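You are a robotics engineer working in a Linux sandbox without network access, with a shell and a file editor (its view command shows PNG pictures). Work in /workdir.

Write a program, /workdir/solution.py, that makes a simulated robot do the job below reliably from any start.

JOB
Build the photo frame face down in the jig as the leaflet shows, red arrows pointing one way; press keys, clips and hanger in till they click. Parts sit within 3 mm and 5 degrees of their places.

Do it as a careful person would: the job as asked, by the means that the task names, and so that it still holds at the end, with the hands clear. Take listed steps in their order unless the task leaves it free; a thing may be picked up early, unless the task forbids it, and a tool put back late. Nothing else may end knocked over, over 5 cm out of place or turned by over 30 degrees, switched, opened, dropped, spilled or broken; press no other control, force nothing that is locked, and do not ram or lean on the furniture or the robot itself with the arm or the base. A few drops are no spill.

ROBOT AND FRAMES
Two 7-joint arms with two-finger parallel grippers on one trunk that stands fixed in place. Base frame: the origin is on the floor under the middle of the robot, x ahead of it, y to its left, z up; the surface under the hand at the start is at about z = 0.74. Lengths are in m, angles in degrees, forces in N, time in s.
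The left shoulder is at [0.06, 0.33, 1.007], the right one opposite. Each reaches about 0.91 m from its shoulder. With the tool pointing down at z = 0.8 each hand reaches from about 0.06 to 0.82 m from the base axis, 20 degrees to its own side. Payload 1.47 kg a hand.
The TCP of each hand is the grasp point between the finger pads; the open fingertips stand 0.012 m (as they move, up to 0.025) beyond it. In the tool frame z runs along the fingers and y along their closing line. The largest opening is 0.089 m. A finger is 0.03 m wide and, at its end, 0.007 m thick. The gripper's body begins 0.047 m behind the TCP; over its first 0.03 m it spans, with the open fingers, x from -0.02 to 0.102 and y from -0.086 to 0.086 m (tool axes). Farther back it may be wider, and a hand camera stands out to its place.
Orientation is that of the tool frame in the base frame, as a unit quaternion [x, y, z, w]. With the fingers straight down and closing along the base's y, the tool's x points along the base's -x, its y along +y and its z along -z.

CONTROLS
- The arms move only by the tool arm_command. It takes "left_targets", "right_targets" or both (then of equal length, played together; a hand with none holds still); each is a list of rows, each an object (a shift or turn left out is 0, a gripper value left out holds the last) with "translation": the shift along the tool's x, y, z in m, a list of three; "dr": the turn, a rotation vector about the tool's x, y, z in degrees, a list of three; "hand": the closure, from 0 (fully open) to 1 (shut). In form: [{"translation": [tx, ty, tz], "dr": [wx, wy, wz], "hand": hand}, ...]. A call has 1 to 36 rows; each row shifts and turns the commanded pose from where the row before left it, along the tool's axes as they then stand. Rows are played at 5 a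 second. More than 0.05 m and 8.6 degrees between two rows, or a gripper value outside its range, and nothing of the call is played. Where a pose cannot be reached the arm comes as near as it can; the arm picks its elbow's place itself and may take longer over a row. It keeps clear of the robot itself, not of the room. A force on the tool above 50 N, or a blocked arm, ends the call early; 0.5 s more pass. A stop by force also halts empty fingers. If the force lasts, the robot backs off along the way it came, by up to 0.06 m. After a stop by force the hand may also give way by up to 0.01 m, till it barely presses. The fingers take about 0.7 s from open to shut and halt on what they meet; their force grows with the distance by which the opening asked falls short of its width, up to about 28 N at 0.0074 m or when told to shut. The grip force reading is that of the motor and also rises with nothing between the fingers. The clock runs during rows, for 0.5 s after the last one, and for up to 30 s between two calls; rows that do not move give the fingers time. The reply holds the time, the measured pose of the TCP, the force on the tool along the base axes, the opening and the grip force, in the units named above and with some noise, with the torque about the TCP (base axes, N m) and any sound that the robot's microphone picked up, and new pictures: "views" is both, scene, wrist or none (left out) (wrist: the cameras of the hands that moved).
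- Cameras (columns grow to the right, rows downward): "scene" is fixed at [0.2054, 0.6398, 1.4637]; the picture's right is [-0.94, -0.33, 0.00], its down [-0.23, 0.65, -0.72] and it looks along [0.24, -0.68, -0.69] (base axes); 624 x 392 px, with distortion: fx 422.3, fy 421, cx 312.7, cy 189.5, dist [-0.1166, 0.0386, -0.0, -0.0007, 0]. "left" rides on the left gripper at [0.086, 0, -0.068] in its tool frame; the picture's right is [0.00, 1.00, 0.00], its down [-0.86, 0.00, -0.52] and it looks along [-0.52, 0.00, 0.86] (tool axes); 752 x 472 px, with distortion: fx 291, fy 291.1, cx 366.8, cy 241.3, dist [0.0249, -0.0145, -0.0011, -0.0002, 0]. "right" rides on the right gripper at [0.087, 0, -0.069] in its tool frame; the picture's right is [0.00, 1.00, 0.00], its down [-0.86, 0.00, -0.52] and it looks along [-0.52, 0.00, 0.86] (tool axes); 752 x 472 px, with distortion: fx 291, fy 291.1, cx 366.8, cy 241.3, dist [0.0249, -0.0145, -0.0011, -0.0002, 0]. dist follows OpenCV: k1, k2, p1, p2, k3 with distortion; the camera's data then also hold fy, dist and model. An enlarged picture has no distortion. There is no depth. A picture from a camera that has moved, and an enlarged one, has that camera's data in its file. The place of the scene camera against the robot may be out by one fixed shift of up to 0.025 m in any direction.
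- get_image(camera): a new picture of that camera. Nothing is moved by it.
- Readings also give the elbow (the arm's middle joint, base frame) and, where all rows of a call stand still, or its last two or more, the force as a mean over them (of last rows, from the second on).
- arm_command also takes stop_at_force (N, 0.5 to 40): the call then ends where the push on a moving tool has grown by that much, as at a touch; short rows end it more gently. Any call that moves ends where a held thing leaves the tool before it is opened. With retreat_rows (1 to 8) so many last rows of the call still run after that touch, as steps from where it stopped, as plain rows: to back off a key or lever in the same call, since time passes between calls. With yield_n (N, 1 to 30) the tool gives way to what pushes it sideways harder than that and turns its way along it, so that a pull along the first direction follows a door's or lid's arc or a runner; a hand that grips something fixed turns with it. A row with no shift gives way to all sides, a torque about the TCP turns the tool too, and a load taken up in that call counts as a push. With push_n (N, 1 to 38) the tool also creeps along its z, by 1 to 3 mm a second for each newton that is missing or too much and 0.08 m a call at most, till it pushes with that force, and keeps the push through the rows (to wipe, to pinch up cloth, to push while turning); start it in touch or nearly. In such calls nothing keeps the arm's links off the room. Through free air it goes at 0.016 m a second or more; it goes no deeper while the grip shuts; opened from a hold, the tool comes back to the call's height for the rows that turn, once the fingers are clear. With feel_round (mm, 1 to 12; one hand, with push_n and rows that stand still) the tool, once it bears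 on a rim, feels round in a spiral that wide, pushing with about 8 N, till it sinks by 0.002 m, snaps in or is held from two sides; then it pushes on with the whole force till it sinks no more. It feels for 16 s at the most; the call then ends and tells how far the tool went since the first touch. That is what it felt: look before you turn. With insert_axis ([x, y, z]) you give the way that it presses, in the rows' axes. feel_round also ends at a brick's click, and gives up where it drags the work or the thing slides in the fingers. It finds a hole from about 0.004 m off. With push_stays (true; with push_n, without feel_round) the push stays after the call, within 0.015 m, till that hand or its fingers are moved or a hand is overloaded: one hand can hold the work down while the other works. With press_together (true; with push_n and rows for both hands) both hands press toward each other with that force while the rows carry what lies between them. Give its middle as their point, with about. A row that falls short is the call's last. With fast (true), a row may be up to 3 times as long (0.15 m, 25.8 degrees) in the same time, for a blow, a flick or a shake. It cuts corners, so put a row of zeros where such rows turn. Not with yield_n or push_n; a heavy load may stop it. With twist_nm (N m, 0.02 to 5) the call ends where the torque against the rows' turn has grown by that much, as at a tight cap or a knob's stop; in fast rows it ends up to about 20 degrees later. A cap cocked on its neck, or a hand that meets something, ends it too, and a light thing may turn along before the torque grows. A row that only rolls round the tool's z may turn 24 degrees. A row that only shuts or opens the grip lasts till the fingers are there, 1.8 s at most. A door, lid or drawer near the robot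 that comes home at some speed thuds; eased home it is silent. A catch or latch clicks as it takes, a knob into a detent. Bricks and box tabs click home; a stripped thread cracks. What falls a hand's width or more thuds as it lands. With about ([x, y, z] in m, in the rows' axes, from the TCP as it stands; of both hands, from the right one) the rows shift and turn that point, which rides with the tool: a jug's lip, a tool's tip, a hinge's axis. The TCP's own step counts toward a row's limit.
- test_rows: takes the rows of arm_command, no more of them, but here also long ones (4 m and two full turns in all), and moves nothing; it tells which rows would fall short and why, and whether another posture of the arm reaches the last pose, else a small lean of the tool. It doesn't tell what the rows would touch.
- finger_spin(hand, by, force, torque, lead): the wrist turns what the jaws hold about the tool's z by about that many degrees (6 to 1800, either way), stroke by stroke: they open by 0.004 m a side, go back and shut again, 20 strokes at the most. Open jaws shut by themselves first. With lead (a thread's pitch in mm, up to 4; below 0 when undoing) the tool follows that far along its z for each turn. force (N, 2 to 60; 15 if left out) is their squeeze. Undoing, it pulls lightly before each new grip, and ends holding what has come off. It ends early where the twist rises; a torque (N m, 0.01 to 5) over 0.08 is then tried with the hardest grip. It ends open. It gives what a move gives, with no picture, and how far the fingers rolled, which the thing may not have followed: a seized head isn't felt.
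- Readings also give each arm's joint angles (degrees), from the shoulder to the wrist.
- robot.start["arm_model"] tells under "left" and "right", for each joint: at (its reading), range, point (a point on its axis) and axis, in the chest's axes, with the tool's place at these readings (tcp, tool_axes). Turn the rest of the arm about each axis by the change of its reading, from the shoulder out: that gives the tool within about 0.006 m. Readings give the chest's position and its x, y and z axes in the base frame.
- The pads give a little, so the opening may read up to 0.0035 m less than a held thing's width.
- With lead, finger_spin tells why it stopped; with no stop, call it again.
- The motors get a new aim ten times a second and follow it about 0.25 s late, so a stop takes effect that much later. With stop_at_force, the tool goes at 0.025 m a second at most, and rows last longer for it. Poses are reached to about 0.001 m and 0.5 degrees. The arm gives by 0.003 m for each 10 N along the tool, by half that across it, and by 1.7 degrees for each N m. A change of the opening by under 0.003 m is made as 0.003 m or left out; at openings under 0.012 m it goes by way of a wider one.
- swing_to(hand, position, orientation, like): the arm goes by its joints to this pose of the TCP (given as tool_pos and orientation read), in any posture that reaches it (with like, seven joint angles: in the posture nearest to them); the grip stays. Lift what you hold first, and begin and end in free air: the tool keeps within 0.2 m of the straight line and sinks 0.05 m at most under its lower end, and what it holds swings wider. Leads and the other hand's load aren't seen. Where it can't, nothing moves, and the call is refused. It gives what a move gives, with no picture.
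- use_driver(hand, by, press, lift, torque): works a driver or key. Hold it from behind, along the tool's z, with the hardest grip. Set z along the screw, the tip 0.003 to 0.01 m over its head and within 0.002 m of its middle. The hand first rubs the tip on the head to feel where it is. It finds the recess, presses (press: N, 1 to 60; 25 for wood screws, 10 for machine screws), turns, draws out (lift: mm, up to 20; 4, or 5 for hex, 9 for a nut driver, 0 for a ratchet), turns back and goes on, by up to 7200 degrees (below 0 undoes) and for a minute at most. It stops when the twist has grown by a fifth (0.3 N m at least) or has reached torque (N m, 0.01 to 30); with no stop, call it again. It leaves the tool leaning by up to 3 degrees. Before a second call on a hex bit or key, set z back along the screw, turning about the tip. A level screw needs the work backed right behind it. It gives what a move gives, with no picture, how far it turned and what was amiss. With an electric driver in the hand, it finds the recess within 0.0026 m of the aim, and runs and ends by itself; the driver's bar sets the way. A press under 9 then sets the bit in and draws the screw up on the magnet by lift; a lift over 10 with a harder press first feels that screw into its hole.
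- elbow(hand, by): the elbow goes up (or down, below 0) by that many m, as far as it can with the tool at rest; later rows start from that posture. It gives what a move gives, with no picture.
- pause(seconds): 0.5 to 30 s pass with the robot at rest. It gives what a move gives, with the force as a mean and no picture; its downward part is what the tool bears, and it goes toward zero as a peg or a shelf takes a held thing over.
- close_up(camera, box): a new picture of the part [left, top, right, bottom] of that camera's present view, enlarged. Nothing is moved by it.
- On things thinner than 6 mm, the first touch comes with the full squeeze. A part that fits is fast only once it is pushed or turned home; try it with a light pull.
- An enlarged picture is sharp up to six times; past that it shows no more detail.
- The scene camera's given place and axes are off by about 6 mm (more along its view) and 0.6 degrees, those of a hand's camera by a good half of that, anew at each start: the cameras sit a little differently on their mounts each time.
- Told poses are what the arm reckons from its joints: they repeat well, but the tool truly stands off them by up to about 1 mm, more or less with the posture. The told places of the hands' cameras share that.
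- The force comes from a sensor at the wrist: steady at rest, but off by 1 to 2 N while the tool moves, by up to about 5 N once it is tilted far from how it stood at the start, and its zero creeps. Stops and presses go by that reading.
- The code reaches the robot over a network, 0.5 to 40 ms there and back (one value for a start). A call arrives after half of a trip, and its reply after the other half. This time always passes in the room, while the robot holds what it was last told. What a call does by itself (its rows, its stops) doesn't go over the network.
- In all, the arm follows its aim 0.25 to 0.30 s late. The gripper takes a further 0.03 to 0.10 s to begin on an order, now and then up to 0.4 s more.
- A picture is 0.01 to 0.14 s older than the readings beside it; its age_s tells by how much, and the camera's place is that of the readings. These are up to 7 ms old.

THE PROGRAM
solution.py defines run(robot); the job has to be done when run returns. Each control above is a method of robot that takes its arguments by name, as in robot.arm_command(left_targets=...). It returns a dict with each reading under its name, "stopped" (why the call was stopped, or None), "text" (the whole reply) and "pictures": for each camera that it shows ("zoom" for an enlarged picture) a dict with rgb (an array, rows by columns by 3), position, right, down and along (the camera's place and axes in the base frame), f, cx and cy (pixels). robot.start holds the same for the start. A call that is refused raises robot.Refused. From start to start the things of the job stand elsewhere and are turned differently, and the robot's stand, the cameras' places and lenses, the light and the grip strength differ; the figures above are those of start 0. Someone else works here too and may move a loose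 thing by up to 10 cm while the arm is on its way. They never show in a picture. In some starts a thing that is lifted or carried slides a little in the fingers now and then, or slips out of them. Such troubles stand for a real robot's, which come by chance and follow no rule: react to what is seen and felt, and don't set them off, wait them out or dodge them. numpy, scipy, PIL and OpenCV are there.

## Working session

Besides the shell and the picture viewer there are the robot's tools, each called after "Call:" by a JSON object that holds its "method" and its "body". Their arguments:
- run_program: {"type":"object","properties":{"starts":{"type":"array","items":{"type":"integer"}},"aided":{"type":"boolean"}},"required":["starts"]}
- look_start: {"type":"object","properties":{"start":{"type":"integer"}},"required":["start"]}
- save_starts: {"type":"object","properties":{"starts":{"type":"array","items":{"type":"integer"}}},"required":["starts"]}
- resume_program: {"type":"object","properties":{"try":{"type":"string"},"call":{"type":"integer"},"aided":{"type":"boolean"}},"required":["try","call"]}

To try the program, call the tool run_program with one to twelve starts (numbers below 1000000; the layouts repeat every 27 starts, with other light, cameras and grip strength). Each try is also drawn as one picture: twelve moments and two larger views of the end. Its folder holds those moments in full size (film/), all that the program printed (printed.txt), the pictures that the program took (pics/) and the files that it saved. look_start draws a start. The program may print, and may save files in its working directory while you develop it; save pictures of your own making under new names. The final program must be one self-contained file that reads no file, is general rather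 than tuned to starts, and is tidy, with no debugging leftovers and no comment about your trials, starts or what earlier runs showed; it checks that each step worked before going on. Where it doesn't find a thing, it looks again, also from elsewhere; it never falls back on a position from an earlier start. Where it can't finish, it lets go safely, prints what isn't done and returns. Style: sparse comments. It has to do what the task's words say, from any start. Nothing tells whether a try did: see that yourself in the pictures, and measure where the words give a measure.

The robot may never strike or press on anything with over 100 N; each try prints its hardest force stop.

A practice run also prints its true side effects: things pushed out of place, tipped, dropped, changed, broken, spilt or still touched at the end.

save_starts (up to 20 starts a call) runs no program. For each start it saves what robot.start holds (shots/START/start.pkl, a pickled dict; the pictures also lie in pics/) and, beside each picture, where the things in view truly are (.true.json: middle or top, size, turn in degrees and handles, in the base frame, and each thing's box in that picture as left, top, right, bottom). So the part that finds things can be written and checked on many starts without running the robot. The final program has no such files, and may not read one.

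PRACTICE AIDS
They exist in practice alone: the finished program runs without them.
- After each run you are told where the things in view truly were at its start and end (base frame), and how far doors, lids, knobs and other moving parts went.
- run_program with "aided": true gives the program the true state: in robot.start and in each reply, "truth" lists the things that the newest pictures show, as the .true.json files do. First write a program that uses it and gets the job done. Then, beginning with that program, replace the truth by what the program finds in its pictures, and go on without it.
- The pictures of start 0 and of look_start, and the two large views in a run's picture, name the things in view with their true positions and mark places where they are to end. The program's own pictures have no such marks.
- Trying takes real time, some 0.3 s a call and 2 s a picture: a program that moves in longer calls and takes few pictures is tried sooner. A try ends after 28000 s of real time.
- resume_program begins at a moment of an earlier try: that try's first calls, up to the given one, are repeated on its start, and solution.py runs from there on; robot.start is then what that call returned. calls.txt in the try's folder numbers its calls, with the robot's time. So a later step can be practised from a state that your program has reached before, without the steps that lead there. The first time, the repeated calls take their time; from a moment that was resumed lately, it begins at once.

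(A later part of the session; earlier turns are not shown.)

Call:
{"method": "run_program", "body": {"starts": [0], "aided": true}}

```text
start 0: the program ran to its end; ended at 2 s after 3 calls; force stops 0; side effects: none; picture: runs/003_start0/film.png
truly, at the start (base frame, m): short frame rail middle [0.555, 0.155, 0.759], turned 0.0 degrees; long frame rail middle [0.555, 0.083, 0.759], turned 0.0 degrees; short frame rail middle [0.555, 0.227, 0.759], turned 0.0 degrees; long frame rail middle [0.555, 0.299, 0.759], turned 0.0 degrees; small glass pane middle [0.63, -0.297, 0.775], turned 0.0 degrees; mounted photo middle [0.5, -0.297, 0.775], turned 0.0 degrees; photo back middle [0.57, -0.452, 0.776], turned -90.0 degrees; bow tie key middle [0.511, 0.342, 0.755], turned -149.0 degrees; back clip middle [0.334, 0.028, 0.745], turned 136.0 degrees; bow tie key middle [0.377, 0.052, 0.755], turned 134.0 degrees; back clip middle [0.334, -0.396, 0.745], turned -170.0 degrees; bow tie key middle [0.379, 0.261, 0.755], turned -180.0 degrees; back clip middle [0.426, -0.48, 0.754], turned 168.0 degrees; bow tie key middle [0.407, 0.323, 0.755], turned -90.0 degrees; back clip middle [0.485, -0.458, 0.754], turned -148.0 degrees; toothed brass hanger middle [0.663, -0.413, 0.754], turned 42.0 degrees
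truly, at the end (base frame, m): short frame rail middle [0.555, 0.155, 0.759], turned 0.0 degrees; long frame rail middle [0.555, 0.083, 0.759], turned 0.0 degrees; short frame rail middle [0.555, 0.227, 0.759], turned 0.0 degrees; long frame rail middle [0.555, 0.299, 0.759], turned 0.0 degrees; small glass pane middle [0.63, -0.297, 0.775], turned 0.0 degrees; mounted photo middle [0.5, -0.297, 0.775], turned 0.0 degrees; photo back middle [0.57, -0.452, 0.776], turned -90.0 degrees; bow tie key middle [0.511, 0.342, 0.755], turned -149.0 degrees; back clip middle [0.334, 0.028, 0.745], turned 136.0 degrees; bow tie key middle [0.377, 0.052, 0.755], turned 134.0 degrees; back clip middle [0.334, -0.396, 0.745], turned -170.0 degrees; bow tie key middle [0.379, 0.261, 0.755], turned -180.0 degrees; back clip middle [0.426, -0.48, 0.754], turned 168.0 degrees; bow tie key middle [0.407, 0.323, 0.755], turned -90.0 degrees; back clip middle [0.485, -0.458, 0.754], turned -148.0 degrees; toothed brass hanger middle [0.663, -0.413, 0.754], turned 42.0 degrees
['Refused', 'start']
{'position': array([0.2054, 0.6398, 1.4637]), 'right': array([-0.9442, -0.3295,  0.    ]), 'down': array([-0.228 ,  0.6534, -0.7218]), 'along': array([ 0.2378, -0.6815, -0.6921]), 'f': 820.0, 'cx': 600.5, 'cy': 347.1, 'age_s': 0.052, 'rgb': (388, 624, 3)}
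1.94 times; it has an f, cx and cy of its own
time: 1.8
left_tool_pos: [0.6001, -0.0805, 1.0306]
left_orientation: [0.001, 0.985, 0.001, 0.171]
left_wrist_force: [-0.2, -0.4, 1.0]
left_wrist_torque: [0.05, 0.0, 0.01]
left_finger_gap: 0.0889
left_grasp_force: 0.8
left_joint angles: [38.4, 29.7, 4.0, 71.5, -16.6, 64.9, -133.3]
left_elbow: [0.207, 0.2089, 1.236]
right_tool_pos: [0.3937, -0.3281, 1.0954]
right_orientation: [-0.001, 1.0, 0.0, 0.0]
right_wrist_force: [0.0, -0.1, 0.1]
right_wrist_torque: [0.03, 0.01, 0.0]
right_finger_gap: 0.0889
right_grasp_force: 0.0
right_joint angles: [77.3, -51.8, -45.3, 119.1, -34.7, 100.5, -142.0]
right_elbow: [0.0512, -0.5409, 1.2171]
left joints allow a turn about the tool's z of: [50.0, -330.0]
chest position: [0.0002, 0.0001, 1.0071]
chest axes: [[1.0, 0.0, 0.0001], [0.0, 1.0, 0.0], [-0.0001, 0.0, 1.0]]
{'position': array([ 0.4962, -0.0808,  1.0653]), 'right': array([0.0013, 1.    , 0.0028]), 'down': array([ 0.6317, -0.003 ,  0.7752]), 'along': array([ 7.752e-01,  7.000e-04, -6.317e-01]), 'f': 599.5, 'cx': 369.3, 'cy': 289.0, 'age_s': 0.045, 'rgb': (472, 752, 3)}
2.06 times; it has an f, cx and cy of its own
```

```bash
cd /workdir; ls -R runs/003_start0; cat runs/003_start0/calls.txt
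```

```text
runs/003_start0:
calls.txt
film
film.png
pics
printed.txt
solution.py

runs/003_start0/film:
00_0s.png
01_0s.png
02_0s.png
03_0s.png
04_0s.png
05_0s.png
06_2s.png
07_2s.png
08_2s.png
09_2s.png
10_2s.png
11_2s.png

runs/003_start0/pics:
000_left.json
000_left.png
000_right.json
000_right.png
000_scene.json
000_scene.png
001_zoom.json
001_zoom.png
002_left.json
002_left.png
003_zoom.json
003_zoom.png
1 0.1 s close_up
2 1.8 s arm_command
3 1.9 s close_up
```

View /workdir/runs/003_start0/film.png

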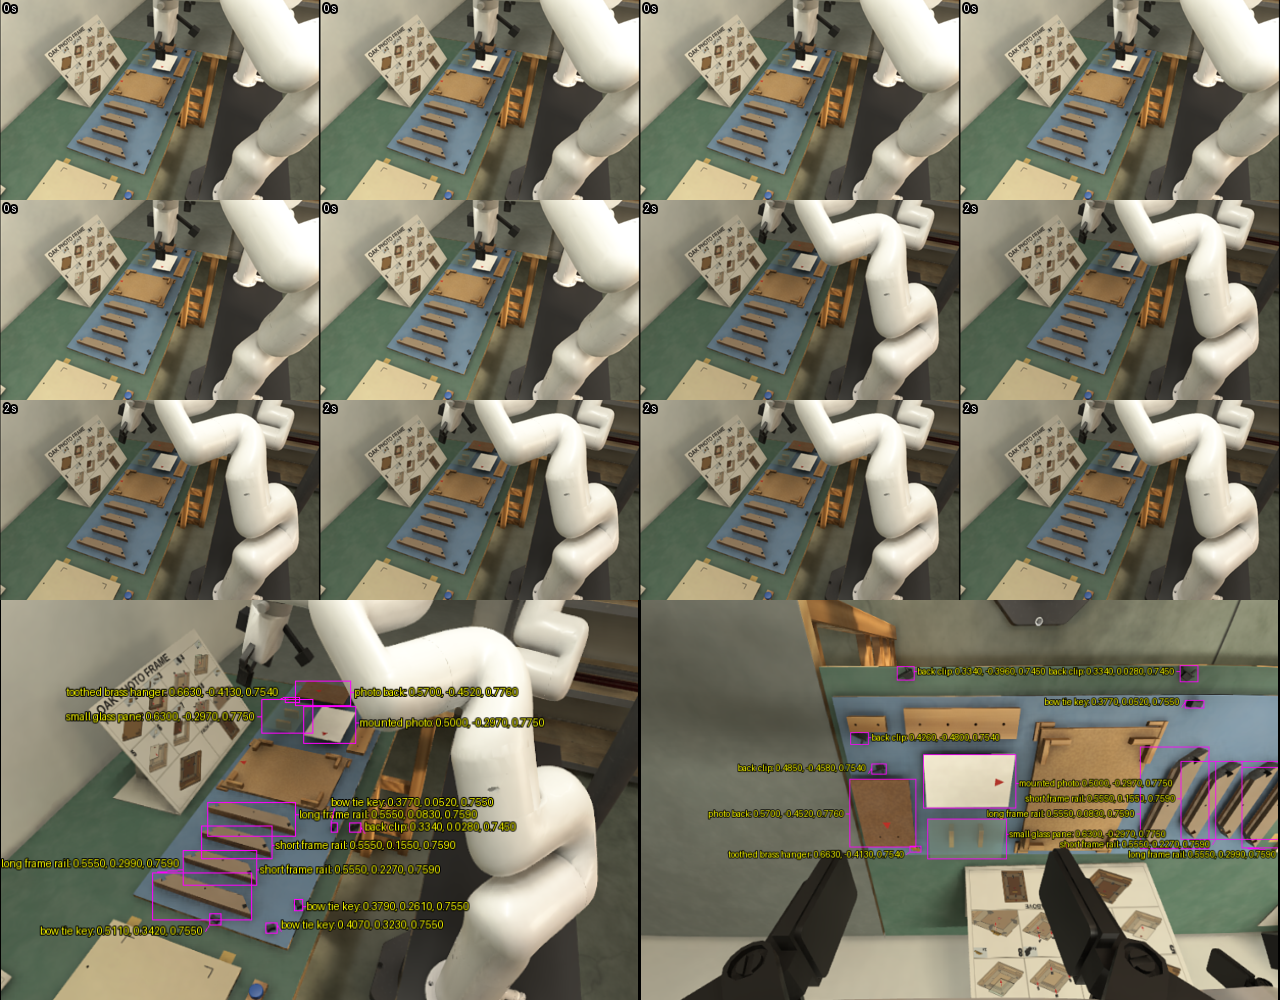

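```bash
cd /workdir; cat > dev/mont.py <<'E'
import sys
from PIL import Image, ImageDraw
def mont(files,out,cols=2,rot=False,scale=1.0):
    ims=[Image.open(f).convert('RGB') for f in files]
    if rot: ims=[i.rotate(180) for i in ims]
    ims=[i.resize((int(i.width*scale),int(i.height*scale)),Image.LANCZOS) for i in ims]
    w=max(i.width for i in ims);h=max(i.height for i in ims)
    rows=(len(ims)+cols-1)//cols
    M=Image.new('RGB',(w*cols,h*rows))
    for k,i in enumerate(ims):
        ImageDraw.Draw(i).text((3,3),'/'.join(files[k].split('/')[-3::2]),fill=(255,255,0))
        M.paste(i,((k%cols)*w,(k//cols)*h))
    M.save(out)
if __name__=='__main__':
    import argparse
    a=argparse.ArgumentParser();a.add_argument('f',nargs='+');a.add_argument('-o',default='/tmp/m.png');a.add_argument('-c',type=int,default=2);a.add_argument('-r',action='store_true');a.add_argument('-s',type=float,default=1.0)
    a=a.parse_args();mont(a.f,a.o,a.c,a.r,a.s)
E
python3 dev/mont.py runs/003_start0/pics/002_left.png runs/003_start0/pics/003_zoom.png -r
```

```text
(no output)
```

View /tmp/m.png

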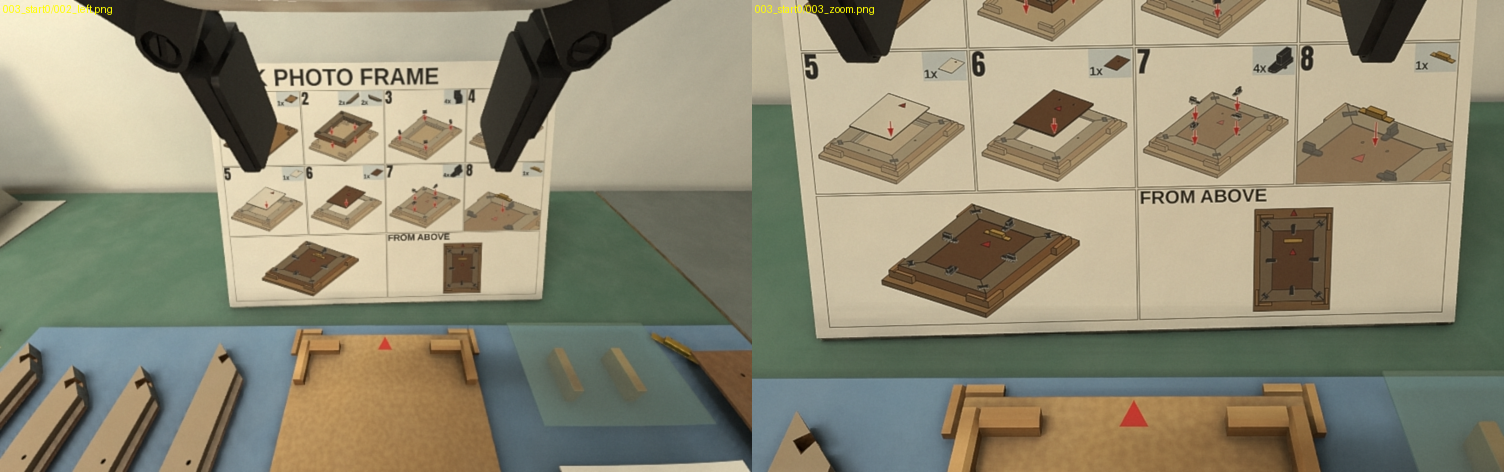

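```bash
cd /workdir; cat > dev/base0.py <<'E'
import numpy as np, pickle
from PIL import Image
from scipy.spatial.transform import Rotation as Rot
D=np.array([[-1,0,0],[0,1,0],[0,0,-1.]])
def Rz(a): return Rot.from_euler('z',a,degrees=True).as_matrix()
def Ry(a): return Rot.from_euler('y',a,degrees=True).as_matrix()
def Rx(a): return Rot.from_euler('x',a,degrees=True).as_matrix()
def rows_to(p0,R0,p1,R1,hand=None):
    d=np.linalg.norm(p1-p0); rv=Rot.from_matrix(R0.T@R1).as_rotvec()
    n=max(1,int(np.ceil(max(d/0.045,np.degrees(np.linalg.norm(rv))/8))))
    rows=[];R=R0.copy()
    for i in range(n):
        r={"translation":list(R.T@(p1-p0)/n),"dr":list(np.degrees(rv)/n)}
        if hand is not None: r["hand"]=hand
        rows.append(r); R=R@Rot.from_rotvec(rv/n).as_matrix()
    return rows
def proj(c,P):
    d=np.array(P)-c['position'];z=d@c['along'];x=d@c['right']/z;y=d@c['down']/z
    if 'dist' in c:
        k=c['dist'];r2=x*x+y*y;s=1+k[0]*r2+k[1]*r2*r2;x,y=x*s,y*s
    return c['cx']+c['f']*x,c['cy']+c.get('fy',c['f'])*y
class B:
    def __init__(s,robot): s.r=robot;s.st=robot.start
    def go(s,h,p,R,hand=None,views='none',**k):
        p0=np.array(s.st[h+'_tool_pos']);R0=Rot.from_quat(s.st[h+'_orientation']).as_matrix()
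        s.st=s.r.arm_command(**{h+'_targets':rows_to(p0,R0,np.array(p),R,hand)},views=views,**k)
        print(h,np.round(p,4),s.st[h+'_tool_pos'],s.st[h+'_joint angles'],s.st['stopped'],s.st[h+'_wrist_force'],s.st[h+'_finger_gap'])
        return s.st
    def zoom(s,h,P,z=6):
        c=s.st['pictures'][h];u,v=proj(c,P);w=752/z/2;hh=472/z/2
        u=np.clip(u,w,752-w);v=np.clip(v,hh,472-hh)
        return s.r.close_up(camera=h,box=[int(u-w),int(v-hh),int(u+w),int(v+hh)])
    def look(s,h,P,dist,yaw=0,pitch=0):
        R=Rz(yaw)@Ry(pitch)@D
        a=R@np.array([-0.3,0,0.954])
        p=np.array(P)-a*dist-R@np.array([0.086,0,-0.068])
        return s.go(h,p,R,views='wrist')
E
cat dev/base0.py > solution.py; cat >> solution.py <<'E'
def run(robot):
    b=B(robot)
    b.go('left',[0.68,-0.08,1.06],Ry(-35)@D,views='wrist')
    for v in (215,300,385):
        for u in (220,320,420,520):
            robot.close_up(camera='left',box=[u-75,v-47-60,u+75,v+47-60])
E
```

```text
(no output)
```

Call:
{"method": "run_program", "body": {"starts": [0], "aided": true}}

```text
start 0: the program ran to its end; ended at 3 s after 13 calls; force stops 0; side effects: none; picture: runs/004_start0/film.png
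truly, at the start (base frame, m): short frame rail middle [0.555, 0.155, 0.759], turned 0.0 degrees; long frame rail middle [0.555, 0.083, 0.759], turned 0.0 degrees; short frame rail middle [0.555, 0.227, 0.759], turned 0.0 degrees; long frame rail middle [0.555, 0.299, 0.759], turned 0.0 degrees; small glass pane middle [0.63, -0.297, 0.775], turned 0.0 degrees; mounted photo middle [0.5, -0.297, 0.775], turned 0.0 degrees; photo back middle [0.57, -0.452, 0.776], turned -90.0 degrees; bow tie key middle [0.511, 0.342, 0.755], turned -149.0 degrees; back clip middle [0.334, 0.028, 0.745], turned 136.0 degrees; bow tie key middle [0.377, 0.052, 0.755], turned 134.0 degrees; back clip middle [0.334, -0.396, 0.745], turned -170.0 degrees; bow tie key middle [0.379, 0.261, 0.755], turned -180.0 degrees; back clip middle [0.426, -0.48, 0.754], turned 168.0 degrees; bow tie key middle [0.407, 0.323, 0.755], turned -90.0 degrees; back clip middle [0.485, -0.458, 0.754], turned -148.0 degrees; toothed brass hanger middle [0.663, -0.413, 0.754], turned 42.0 degrees
truly, at the end (base frame, m): short frame rail middle [0.555, 0.155, 0.759], turned 0.0 degrees; long frame rail middle [0.555, 0.083, 0.759], turned 0.0 degrees; short frame rail middle [0.555, 0.227, 0.759], turned 0.0 degrees; long frame rail middle [0.555, 0.299, 0.759], turned 0.0 degrees; small glass pane middle [0.63, -0.297, 0.775], turned 0.0 degrees; mounted photo middle [0.5, -0.297, 0.775], turned 0.0 degrees; photo back middle [0.57, -0.452, 0.776], turned -90.0 degrees; bow tie key middle [0.511, 0.342, 0.755], turned -149.0 degrees; back clip middle [0.334, 0.028, 0.745], turned 136.0 degrees; bow tie key middle [0.377, 0.052, 0.755], turned 134.0 degrees; back clip middle [0.334, -0.396, 0.745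], turned -170.0 degrees; bow tie key middle [0.379, 0.261, 0.755], turned -180.0 degrees; back clip middle [0.426, -0.48, 0.754], turned 168.0 degrees; bow tie key middle [0.407, 0.323, 0.755], turned -90.0 degrees; back clip middle [0.485, -0.458, 0.754], turned -148.0 degrees; toothed brass hanger middle [0.663, -0.413, 0.754], turned 42.0 degrees
left [ 0.68 -0.08  1.06] [0.6801, -0.0802, 1.0595] [38.0, 35.4, 1.3, 64.3, -26.7, 55.1, -130.4] None [-0.4, 0.5, -0.1] 0.0889
```

```bash
cd /workdir; cd runs/004_start0/pics; python3 /workdir/dev/mont.py 013_zoom.png 012_zoom.png 011_zoom.png 010_zoom.png -r -o /tmp/a.png;  python3 /workdir/dev/mont.py 009_zoom.png 008_zoom.png 007_zoom.png 006_zoom.png -r -o /tmp/b.png; python3 /workdir/dev/mont.py 001_left.png 004_zoom.png 003_zoom.png 002_zoom.png -r -o /tmp/c.png
```

```text
(no output)
```

View /tmp/a.png

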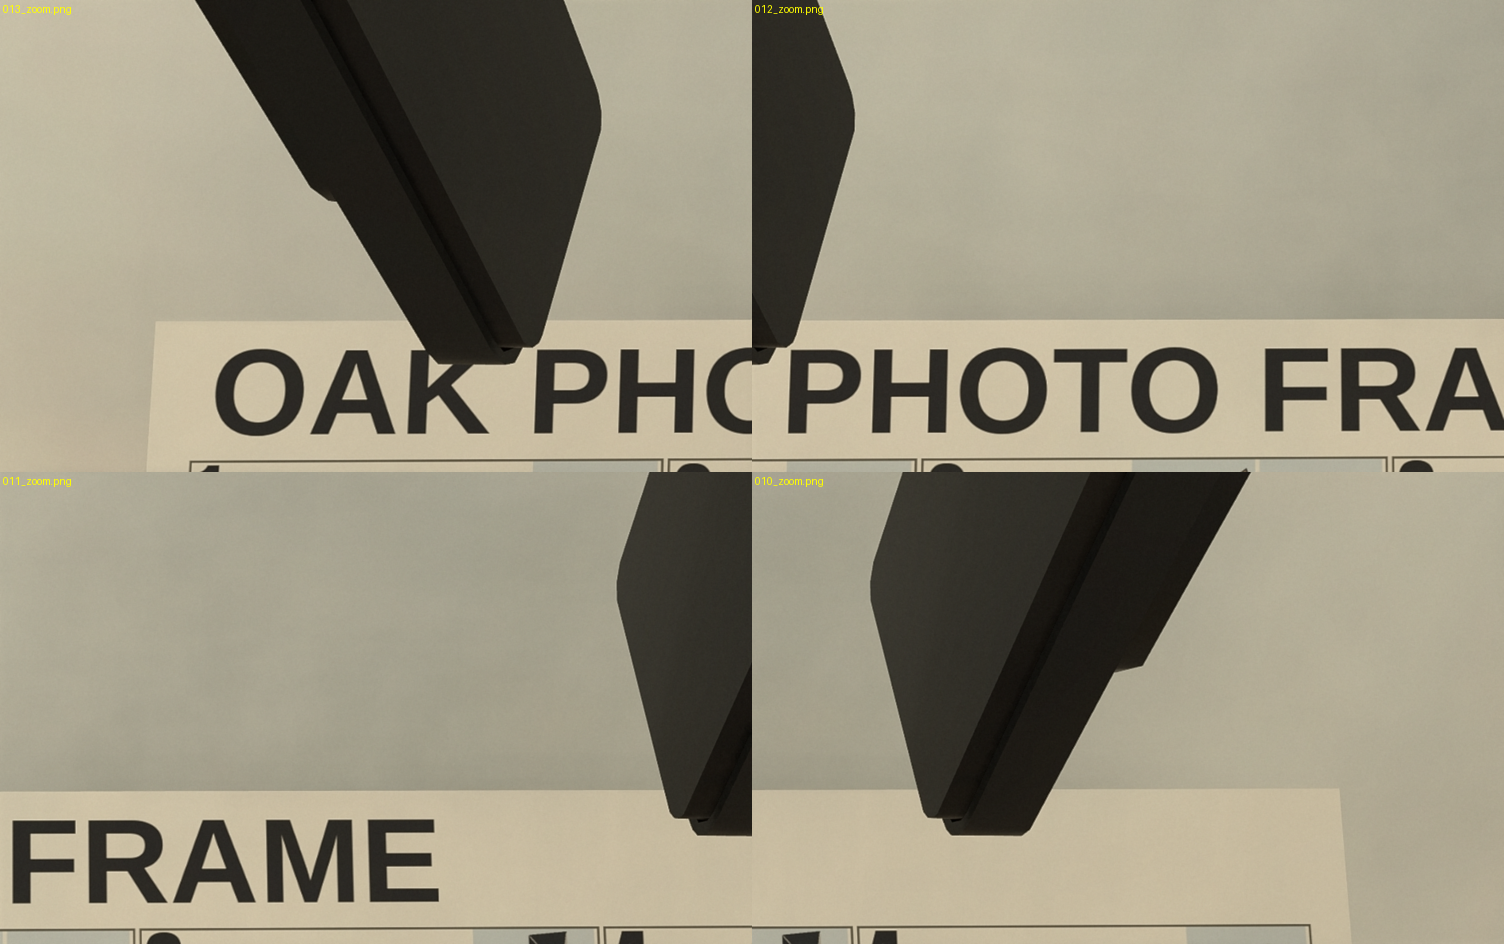

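View /tmp/b.png

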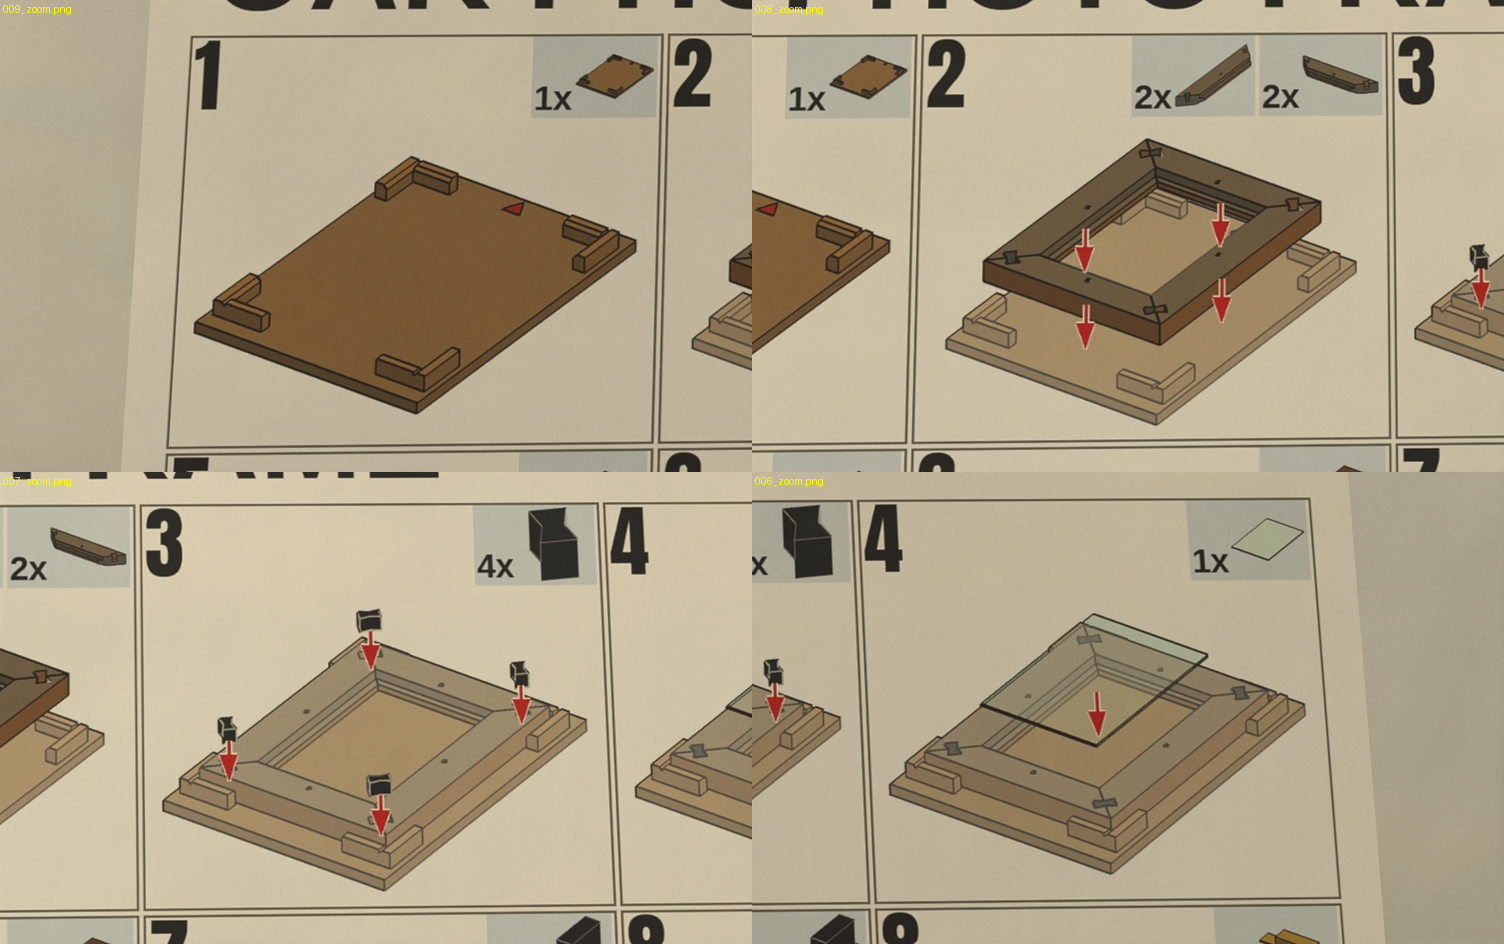

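View /tmp/c.png

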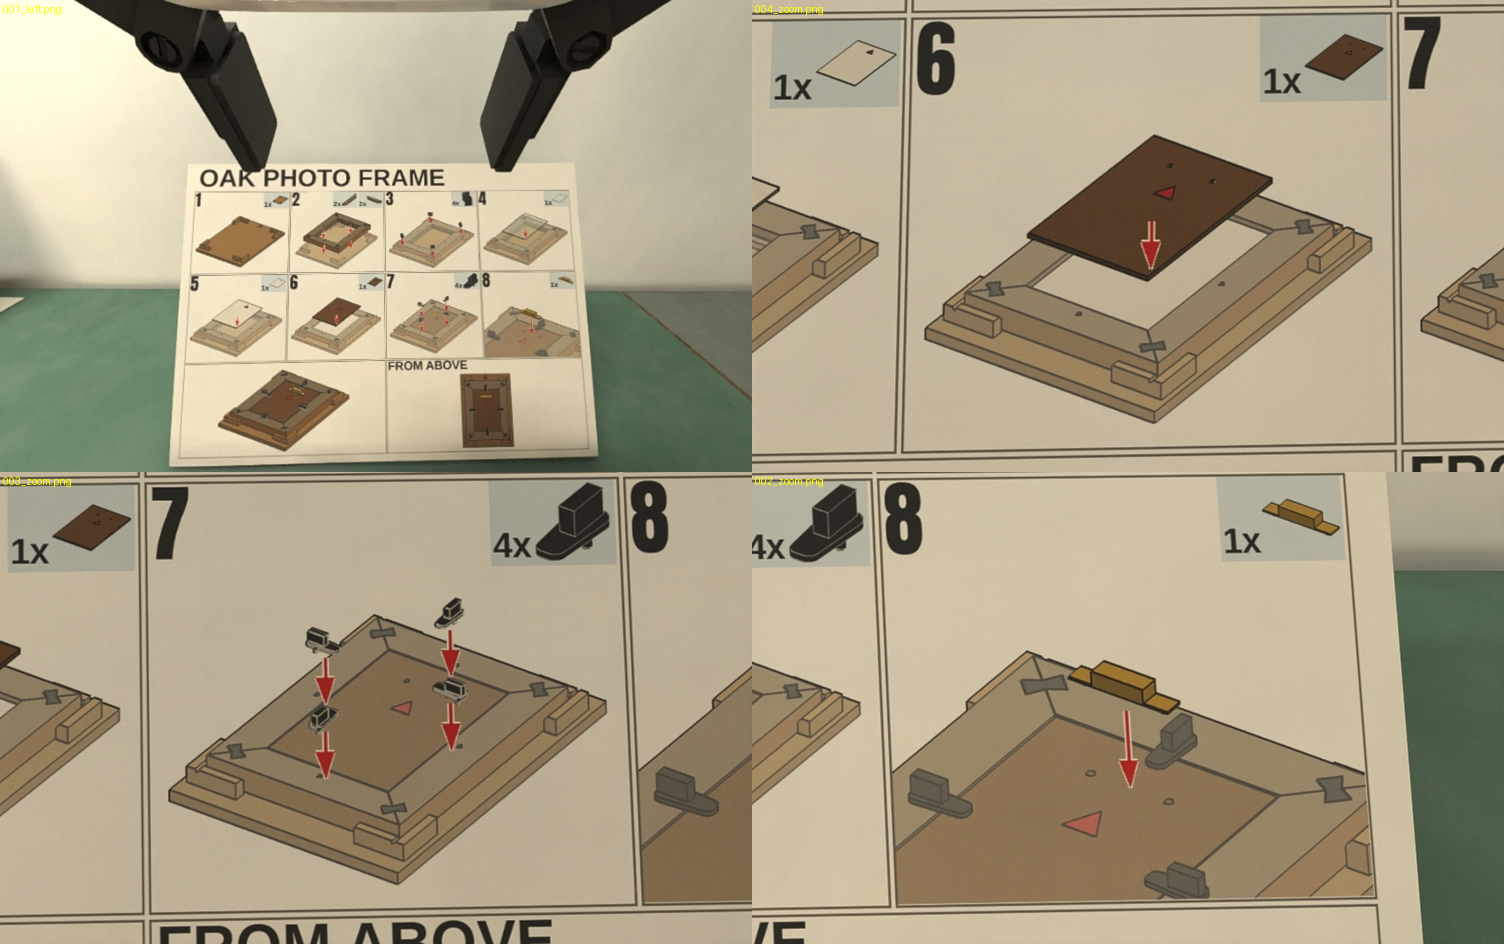

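```bash
cd /workdir; cat dev/base0.py > solution.py; cat >> solution.py <<'E'
def run(robot):
    b=B(robot)
    print(robot.start['truth'][:2])
    T=lambda:print([ (t['name'],t['centre'],t['size']) for t in b.st['truth'] if t['name'] not in ('back clip','bow tie key','long frame rail','short frame rail')])
    b.look('left',[0.50,0.12,0.76],0.2);T()
    b.zoom('left',[0.46,0.083,0.765],4)
    b.look('left',[0.379,0.261,0.755],0.15)
    b.zoom('left',[0.379,0.261,0.755])
    b.zoom('left',[0.407,0.323,0.755])
    b.look('right',[0.545,-0.082,0.76],0.28);T()
    b.zoom('right',[0.44,-0.165,0.765],4)
    b.look('right',[0.45,-0.44,0.76],0.17);T()
    b.zoom('right',[0.426,-0.48,0.754])
    b.zoom('right',[0.485,-0.458,0.754])
    b.look('right',[0.62,-0.40,0.76],0.19);T()
    b.zoom('right',[0.663,-0.413,0.754],5)
E
```

```text
(no output)
```

Call:
{"method": "run_program", "body": {"starts": [0], "aided": true}}

```text
start 0: the program ran to its end; ended at 10 s after 12 calls; force stops 0; side effects: none; picture: runs/005_start0/film.png
truly, at the start (base frame, m): short frame rail middle [0.555, 0.155, 0.759], turned 0.0 degrees; long frame rail middle [0.555, 0.083, 0.759], turned 0.0 degrees; short frame rail middle [0.555, 0.227, 0.759], turned 0.0 degrees; long frame rail middle [0.555, 0.299, 0.759], turned 0.0 degrees; small glass pane middle [0.63, -0.297, 0.775], turned 0.0 degrees; mounted photo middle [0.5, -0.297, 0.775], turned 0.0 degrees; photo back middle [0.57, -0.452, 0.776], turned -90.0 degrees; bow tie key middle [0.511, 0.342, 0.755], turned -149.0 degrees; back clip middle [0.334, 0.028, 0.745], turned 136.0 degrees; bow tie key middle [0.377, 0.052, 0.755], turned 134.0 degrees; back clip middle [0.334, -0.396, 0.745],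 turned -170.0 degrees; bow tie key middle [0.379, 0.261, 0.755], turned -180.0 degrees; back clip middle [0.426, -0.48, 0.754], turned 168.0 degrees; bow tie key middle [0.407, 0.323, 0.755], turned -90.0 degrees; back clip middle [0.485, -0.458, 0.754], turned -148.0 degrees; toothed brass hanger middle [0.663, -0.413, 0.754], turned 42.0 degrees
truly, at the end (base frame, m): short frame rail middle [0.555, 0.155, 0.759], turned 0.0 degrees; long frame rail middle [0.555, 0.083, 0.759], turned 0.0 degrees; short frame rail middle [0.555, 0.227, 0.759], turned 0.0 degrees; long frame rail middle [0.555, 0.299, 0.759], turned 0.0 degrees; small glass pane middle [0.63, -0.297, 0.775], turned 0.0 degrees; mounted photo middle [0.5, -0.297, 0.775], turned 0.0 degrees; photo back middle [0.57, -0.452, 0.776], turned -90.0 degrees; bow tie key middle [0.511, 0.342, 0.755], turned -149.0 degrees; back clip middle [0.334, 0.028, 0.745], turned 136.0 degrees; bow tie key middle [0.377, 0.052, 0.755], turned 134.0 degrees; bow tie key middle [0.379, 0.261, 0.755], turned -180.0 degrees; bow tie key middle [0.407, 0.323, 0.755], turned -90.0 degrees; toothed brass hanger middle [0.663, -0.413, 0.754], turned 42.0 degrees; keepsake button middle [0.383, 0.438, 0.75], turned -90.0 degrees; peg holder middle [0.383, 0.498, 0.744], turned -90.0 degrees; photo frame job board middle [0.53, -0.082, 0.757], turned -90.0 degrees
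[{'name': 'short frame rail', 'centre': [0.555, 0.155, 0.759], 'size': [0.164, 0.036, 0.02], 'yaw': 0.0, 'tilt': 0, 'foot_top_z': [0.749, 0.769]}, {'name': 'long frame rail', 'centre': [0.555, 0.083, 0.759], 'size': [0.214, 0.036, 0.02], 'yaw': 0.0, 'tilt': 0, 'foot_top_z': [0.749, 0.769]}]
left [0.526  0.12   0.8828] [0.5263, 0.1195, 0.8829] [27.5, 13.3, -3.5, 114.8, 1.2, 51.8, -156.6] None [0.1, -0.3, 0.8] 0.0889
[('small glass pane', [0.63, -0.297, 0.775], [0.102, 0.152, 0.002]), ('mounted photo', [0.5, -0.297, 0.775], [0.102, 0.152, 0.002]), ('photo back', [0.57, -0.452, 0.776], [0.102, 0.152, 0.004]), ('toothed brass hanger', [0.663, -0.413, 0.754], [0.046, 0.009, 0.01])]
left [0.42   0.261  0.8301] [0.4194, 0.2615, 0.8308] [19.7, -6.3, -9.1, 149.1, -1.4, 36.8, -168.3] None [0.2, -0.3, 0.5] 0.0889
right [ 0.547  -0.082   0.9591] [0.5455, -0.0823, 0.9591] [150.0, -34.6, -107.5, 97.5, -34.2, 74.3, -130.3] None [-0.2, 0.1, 0.6] 0.0889
[('small glass pane', [0.63, -0.297, 0.775], [0.102, 0.152, 0.002]), ('mounted photo', [0.5, -0.297, 0.775], [0.102, 0.152, 0.002]), ('photo back', [0.57, -0.452, 0.776], [0.102, 0.152, 0.004]), ('toothed brass hanger', [0.663, -0.413, 0.754], [0.046, 0.009, 0.01]), ('keepsake button', [0.383, 0.438, 0.75], [0.024, 0.024, 0.017]), ('joining jig', [0.545, -0.082, 0.76], [0.194, 0.264, 0.022]), ('photo frame job board', [0.53, -0.082, 0.757], [0.86, 0.33, 0.034])]
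right [ 0.485  -0.44    0.8542] [0.4856, -0.4391, 0.8525] [84.3, -36.2, -94.0, 130.0, -44.5, 56.2, -162.2] None [0.0, 0.5, -0.1] 0.0889
[('small glass pane', [0.63, -0.297, 0.775], [0.102, 0.152, 0.002]), ('mounted photo', [0.5, -0.297, 0.775], [0.102, 0.152, 0.002]), ('photo back', [0.57, -0.452, 0.776], [0.102, 0.152, 0.004]), ('toothed brass hanger', [0.663, -0.413, 0.754], [0.046, 0.009, 0.01]), ('keepsake button', [0.383, 0.438, 0.75], [0.024, 0.024, 0.017])]
right [ 0.649  -0.4     0.8733] [0.6493, -0.4016, 0.8739] [126.7, -48.8, -115.4, 90.7, -46.3, 70.9, -159.9] None [0.0, 0.1, 0.0] 0.0889
[('small glass pane', [0.63, -0.297, 0.775], [0.102, 0.152, 0.002]), ('mounted photo', [0.5, -0.297, 0.775], [0.102, 0.152, 0.002]), ('photo back', [0.57, -0.452, 0.776], [0.102, 0.152, 0.004]), ('toothed brass hanger', [0.663, -0.413, 0.754], [0.046, 0.009, 0.01]), ('keepsake button', [0.383, 0.438, 0.75], [0.024, 0.024, 0.017]), ('peg holder', [0.383, 0.498, 0.744], [0.16, 0.024, 0.009])]
```

```bash
cd /workdir; cd runs/005_start0/pics; python3 /workdir/dev/mont.py 001_left.png 002_zoom.png 004_zoom.png 005_zoom.png -r -o /tmp/a.png;  python3 /workdir/dev/mont.py 006_right.png 007_zoom.png 008_right.png 011_right.png -r -o /tmp/b.png; python3 /workdir/dev/mont.py 009_zoom.png 010_zoom.png 012_zoom.png -r -o /tmp/c.png
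```

```text
Traceback (most recent call last):
  File "/workdir/dev/mont.py", line 17, in <module>
    a=a.parse_args();mont(a.f,a.o,a.c,a.r,a.s)
                     ~~~~^^^^^^^^^^^^^^^^^^^^^
  File "/workdir/dev/mont.py", line 4, in mont
    ims=[Image.open(f).convert('RGB') for f in files]
         ~~~~~~~~~~^^^
    fp = builtins.open(filename, "rb")
FileNotFoundError: [Errno 2] No such file or directory: '007_zoom.png'
Traceback (most recent call last):
  File "/workdir/dev/mont.py", line 17, in <module>
    a=a.parse_args();mont(a.f,a.o,a.c,a.r,a.s)
                     ~~~~^^^^^^^^^^^^^^^^^^^^^
  File "/workdir/dev/mont.py", line 4, in mont
    ims=[Image.open(f).convert('RGB') for f in files]
         ~~~~~~~~~~^^^
FileNotFoundError: [Errno 2] No such file or directory: '009_zoom.png'
```

View /tmp/a.png

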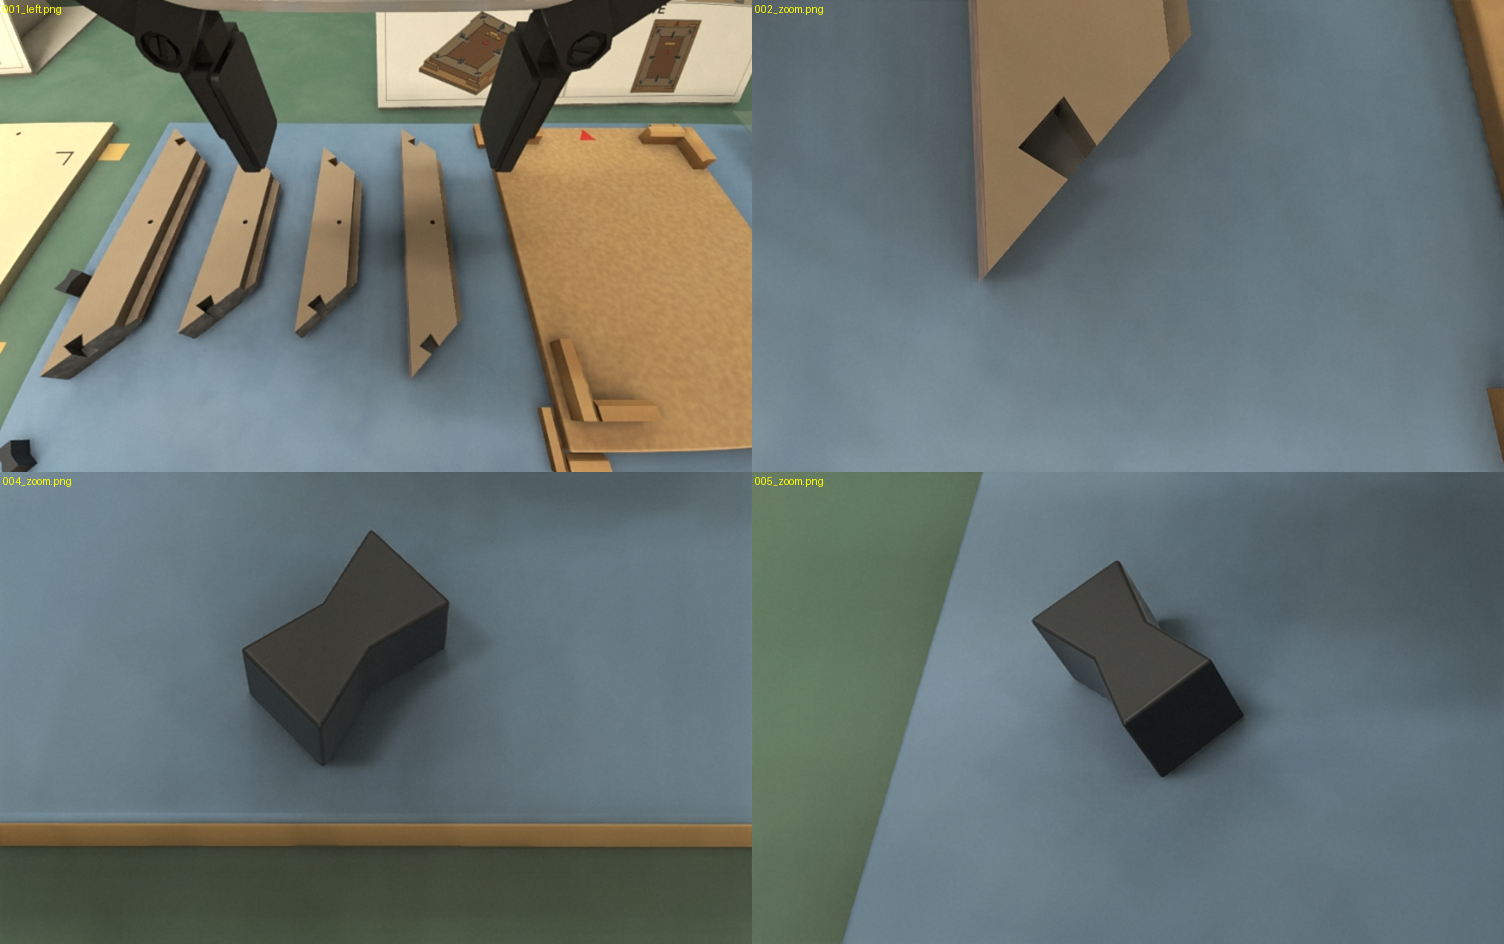

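View /tmp/b.png

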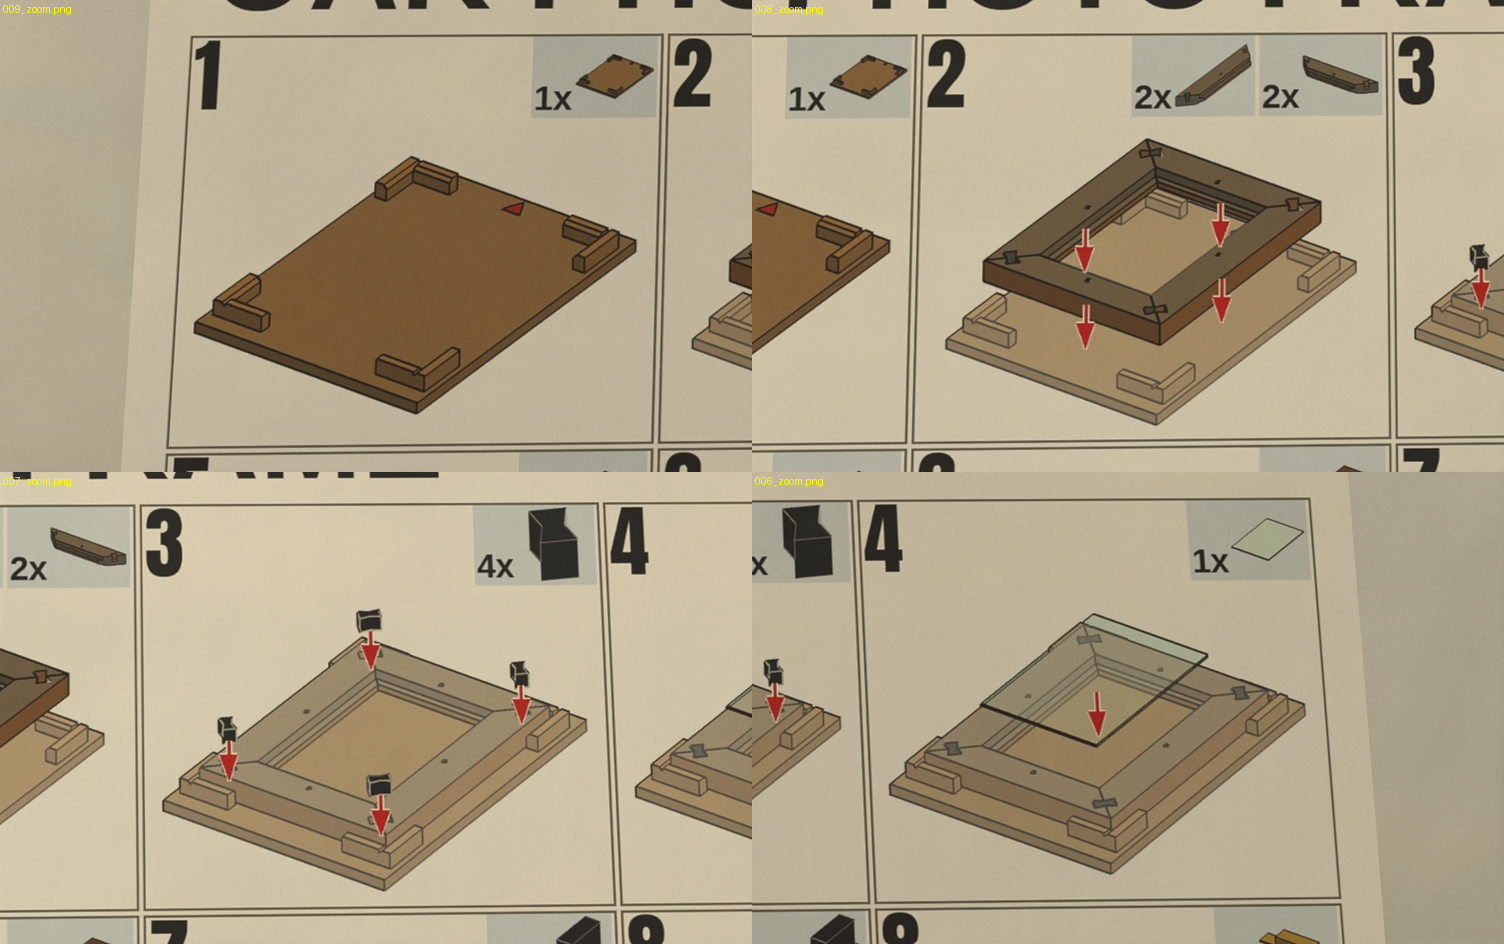

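View /tmp/c.png

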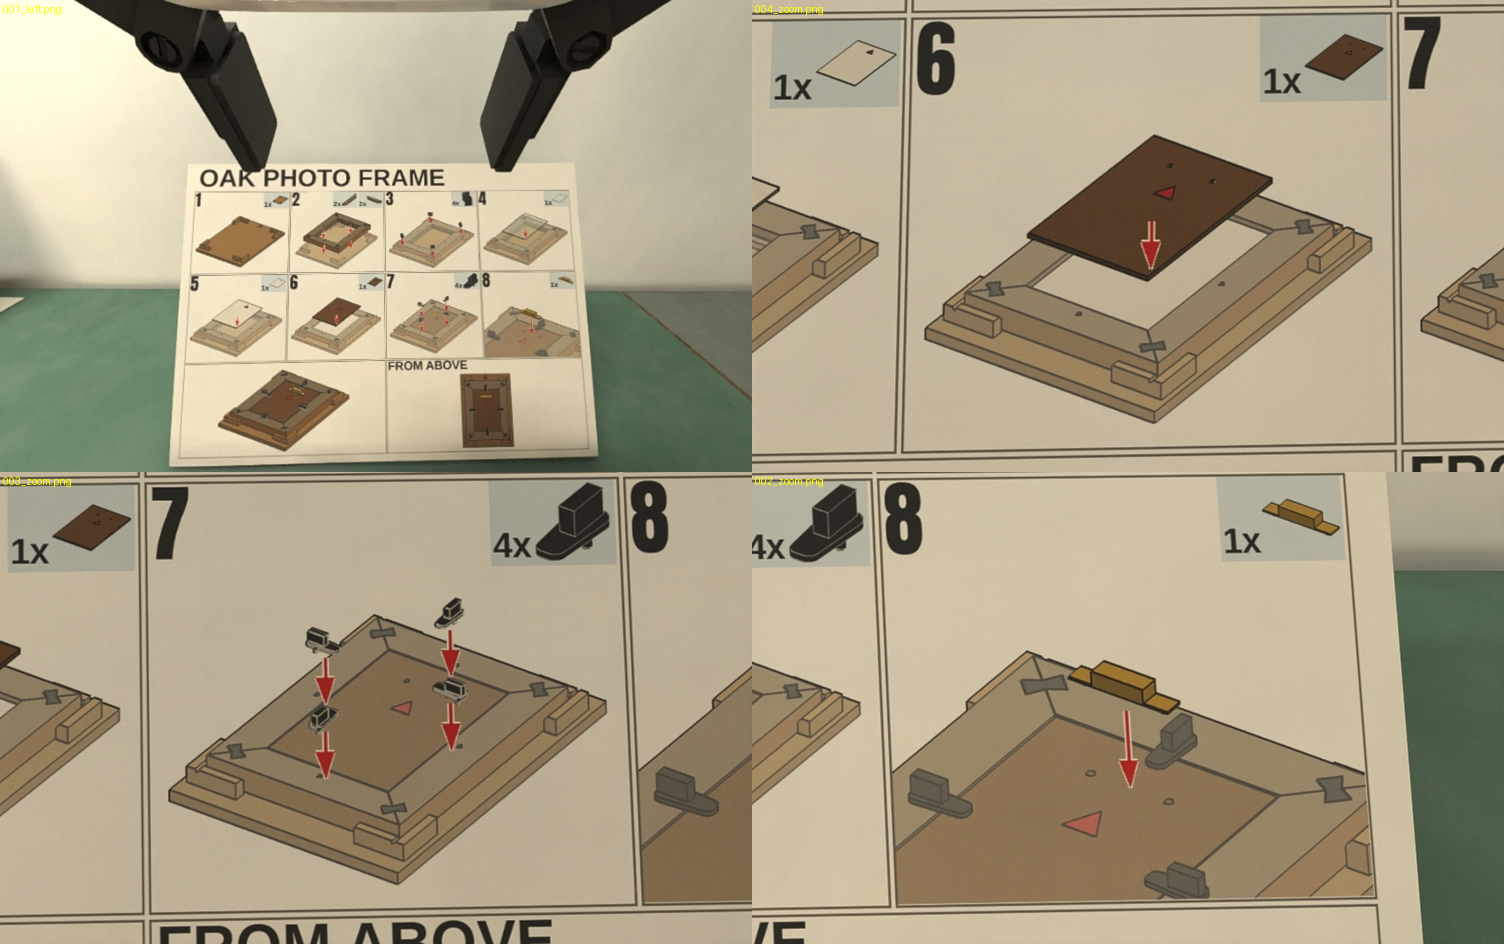

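```bash
cd /workdir/runs/005_start0/pics; ls *.png; Z=($(ls *zoom.png)); R=($(ls *right.png)); python3 /workdir/dev/mont.py ${R[1]} ${Z[3]} ${R[2]} ${R[3]} -r -o /tmp/b.png;  python3 /workdir/dev/mont.py ${Z[4]} ${Z[5]} ${Z[6]} -r -o /tmp/c.png
```

```text
000_left.png
000_right.png
000_scene.png
001_left.png
002_zoom.png
003_left.png
004_zoom.png
005_zoom.png
006_right.png
008_zoom.png
009_right.png
010_zoom.png
011_zoom.png
012_right.png
013_zoom.png
```

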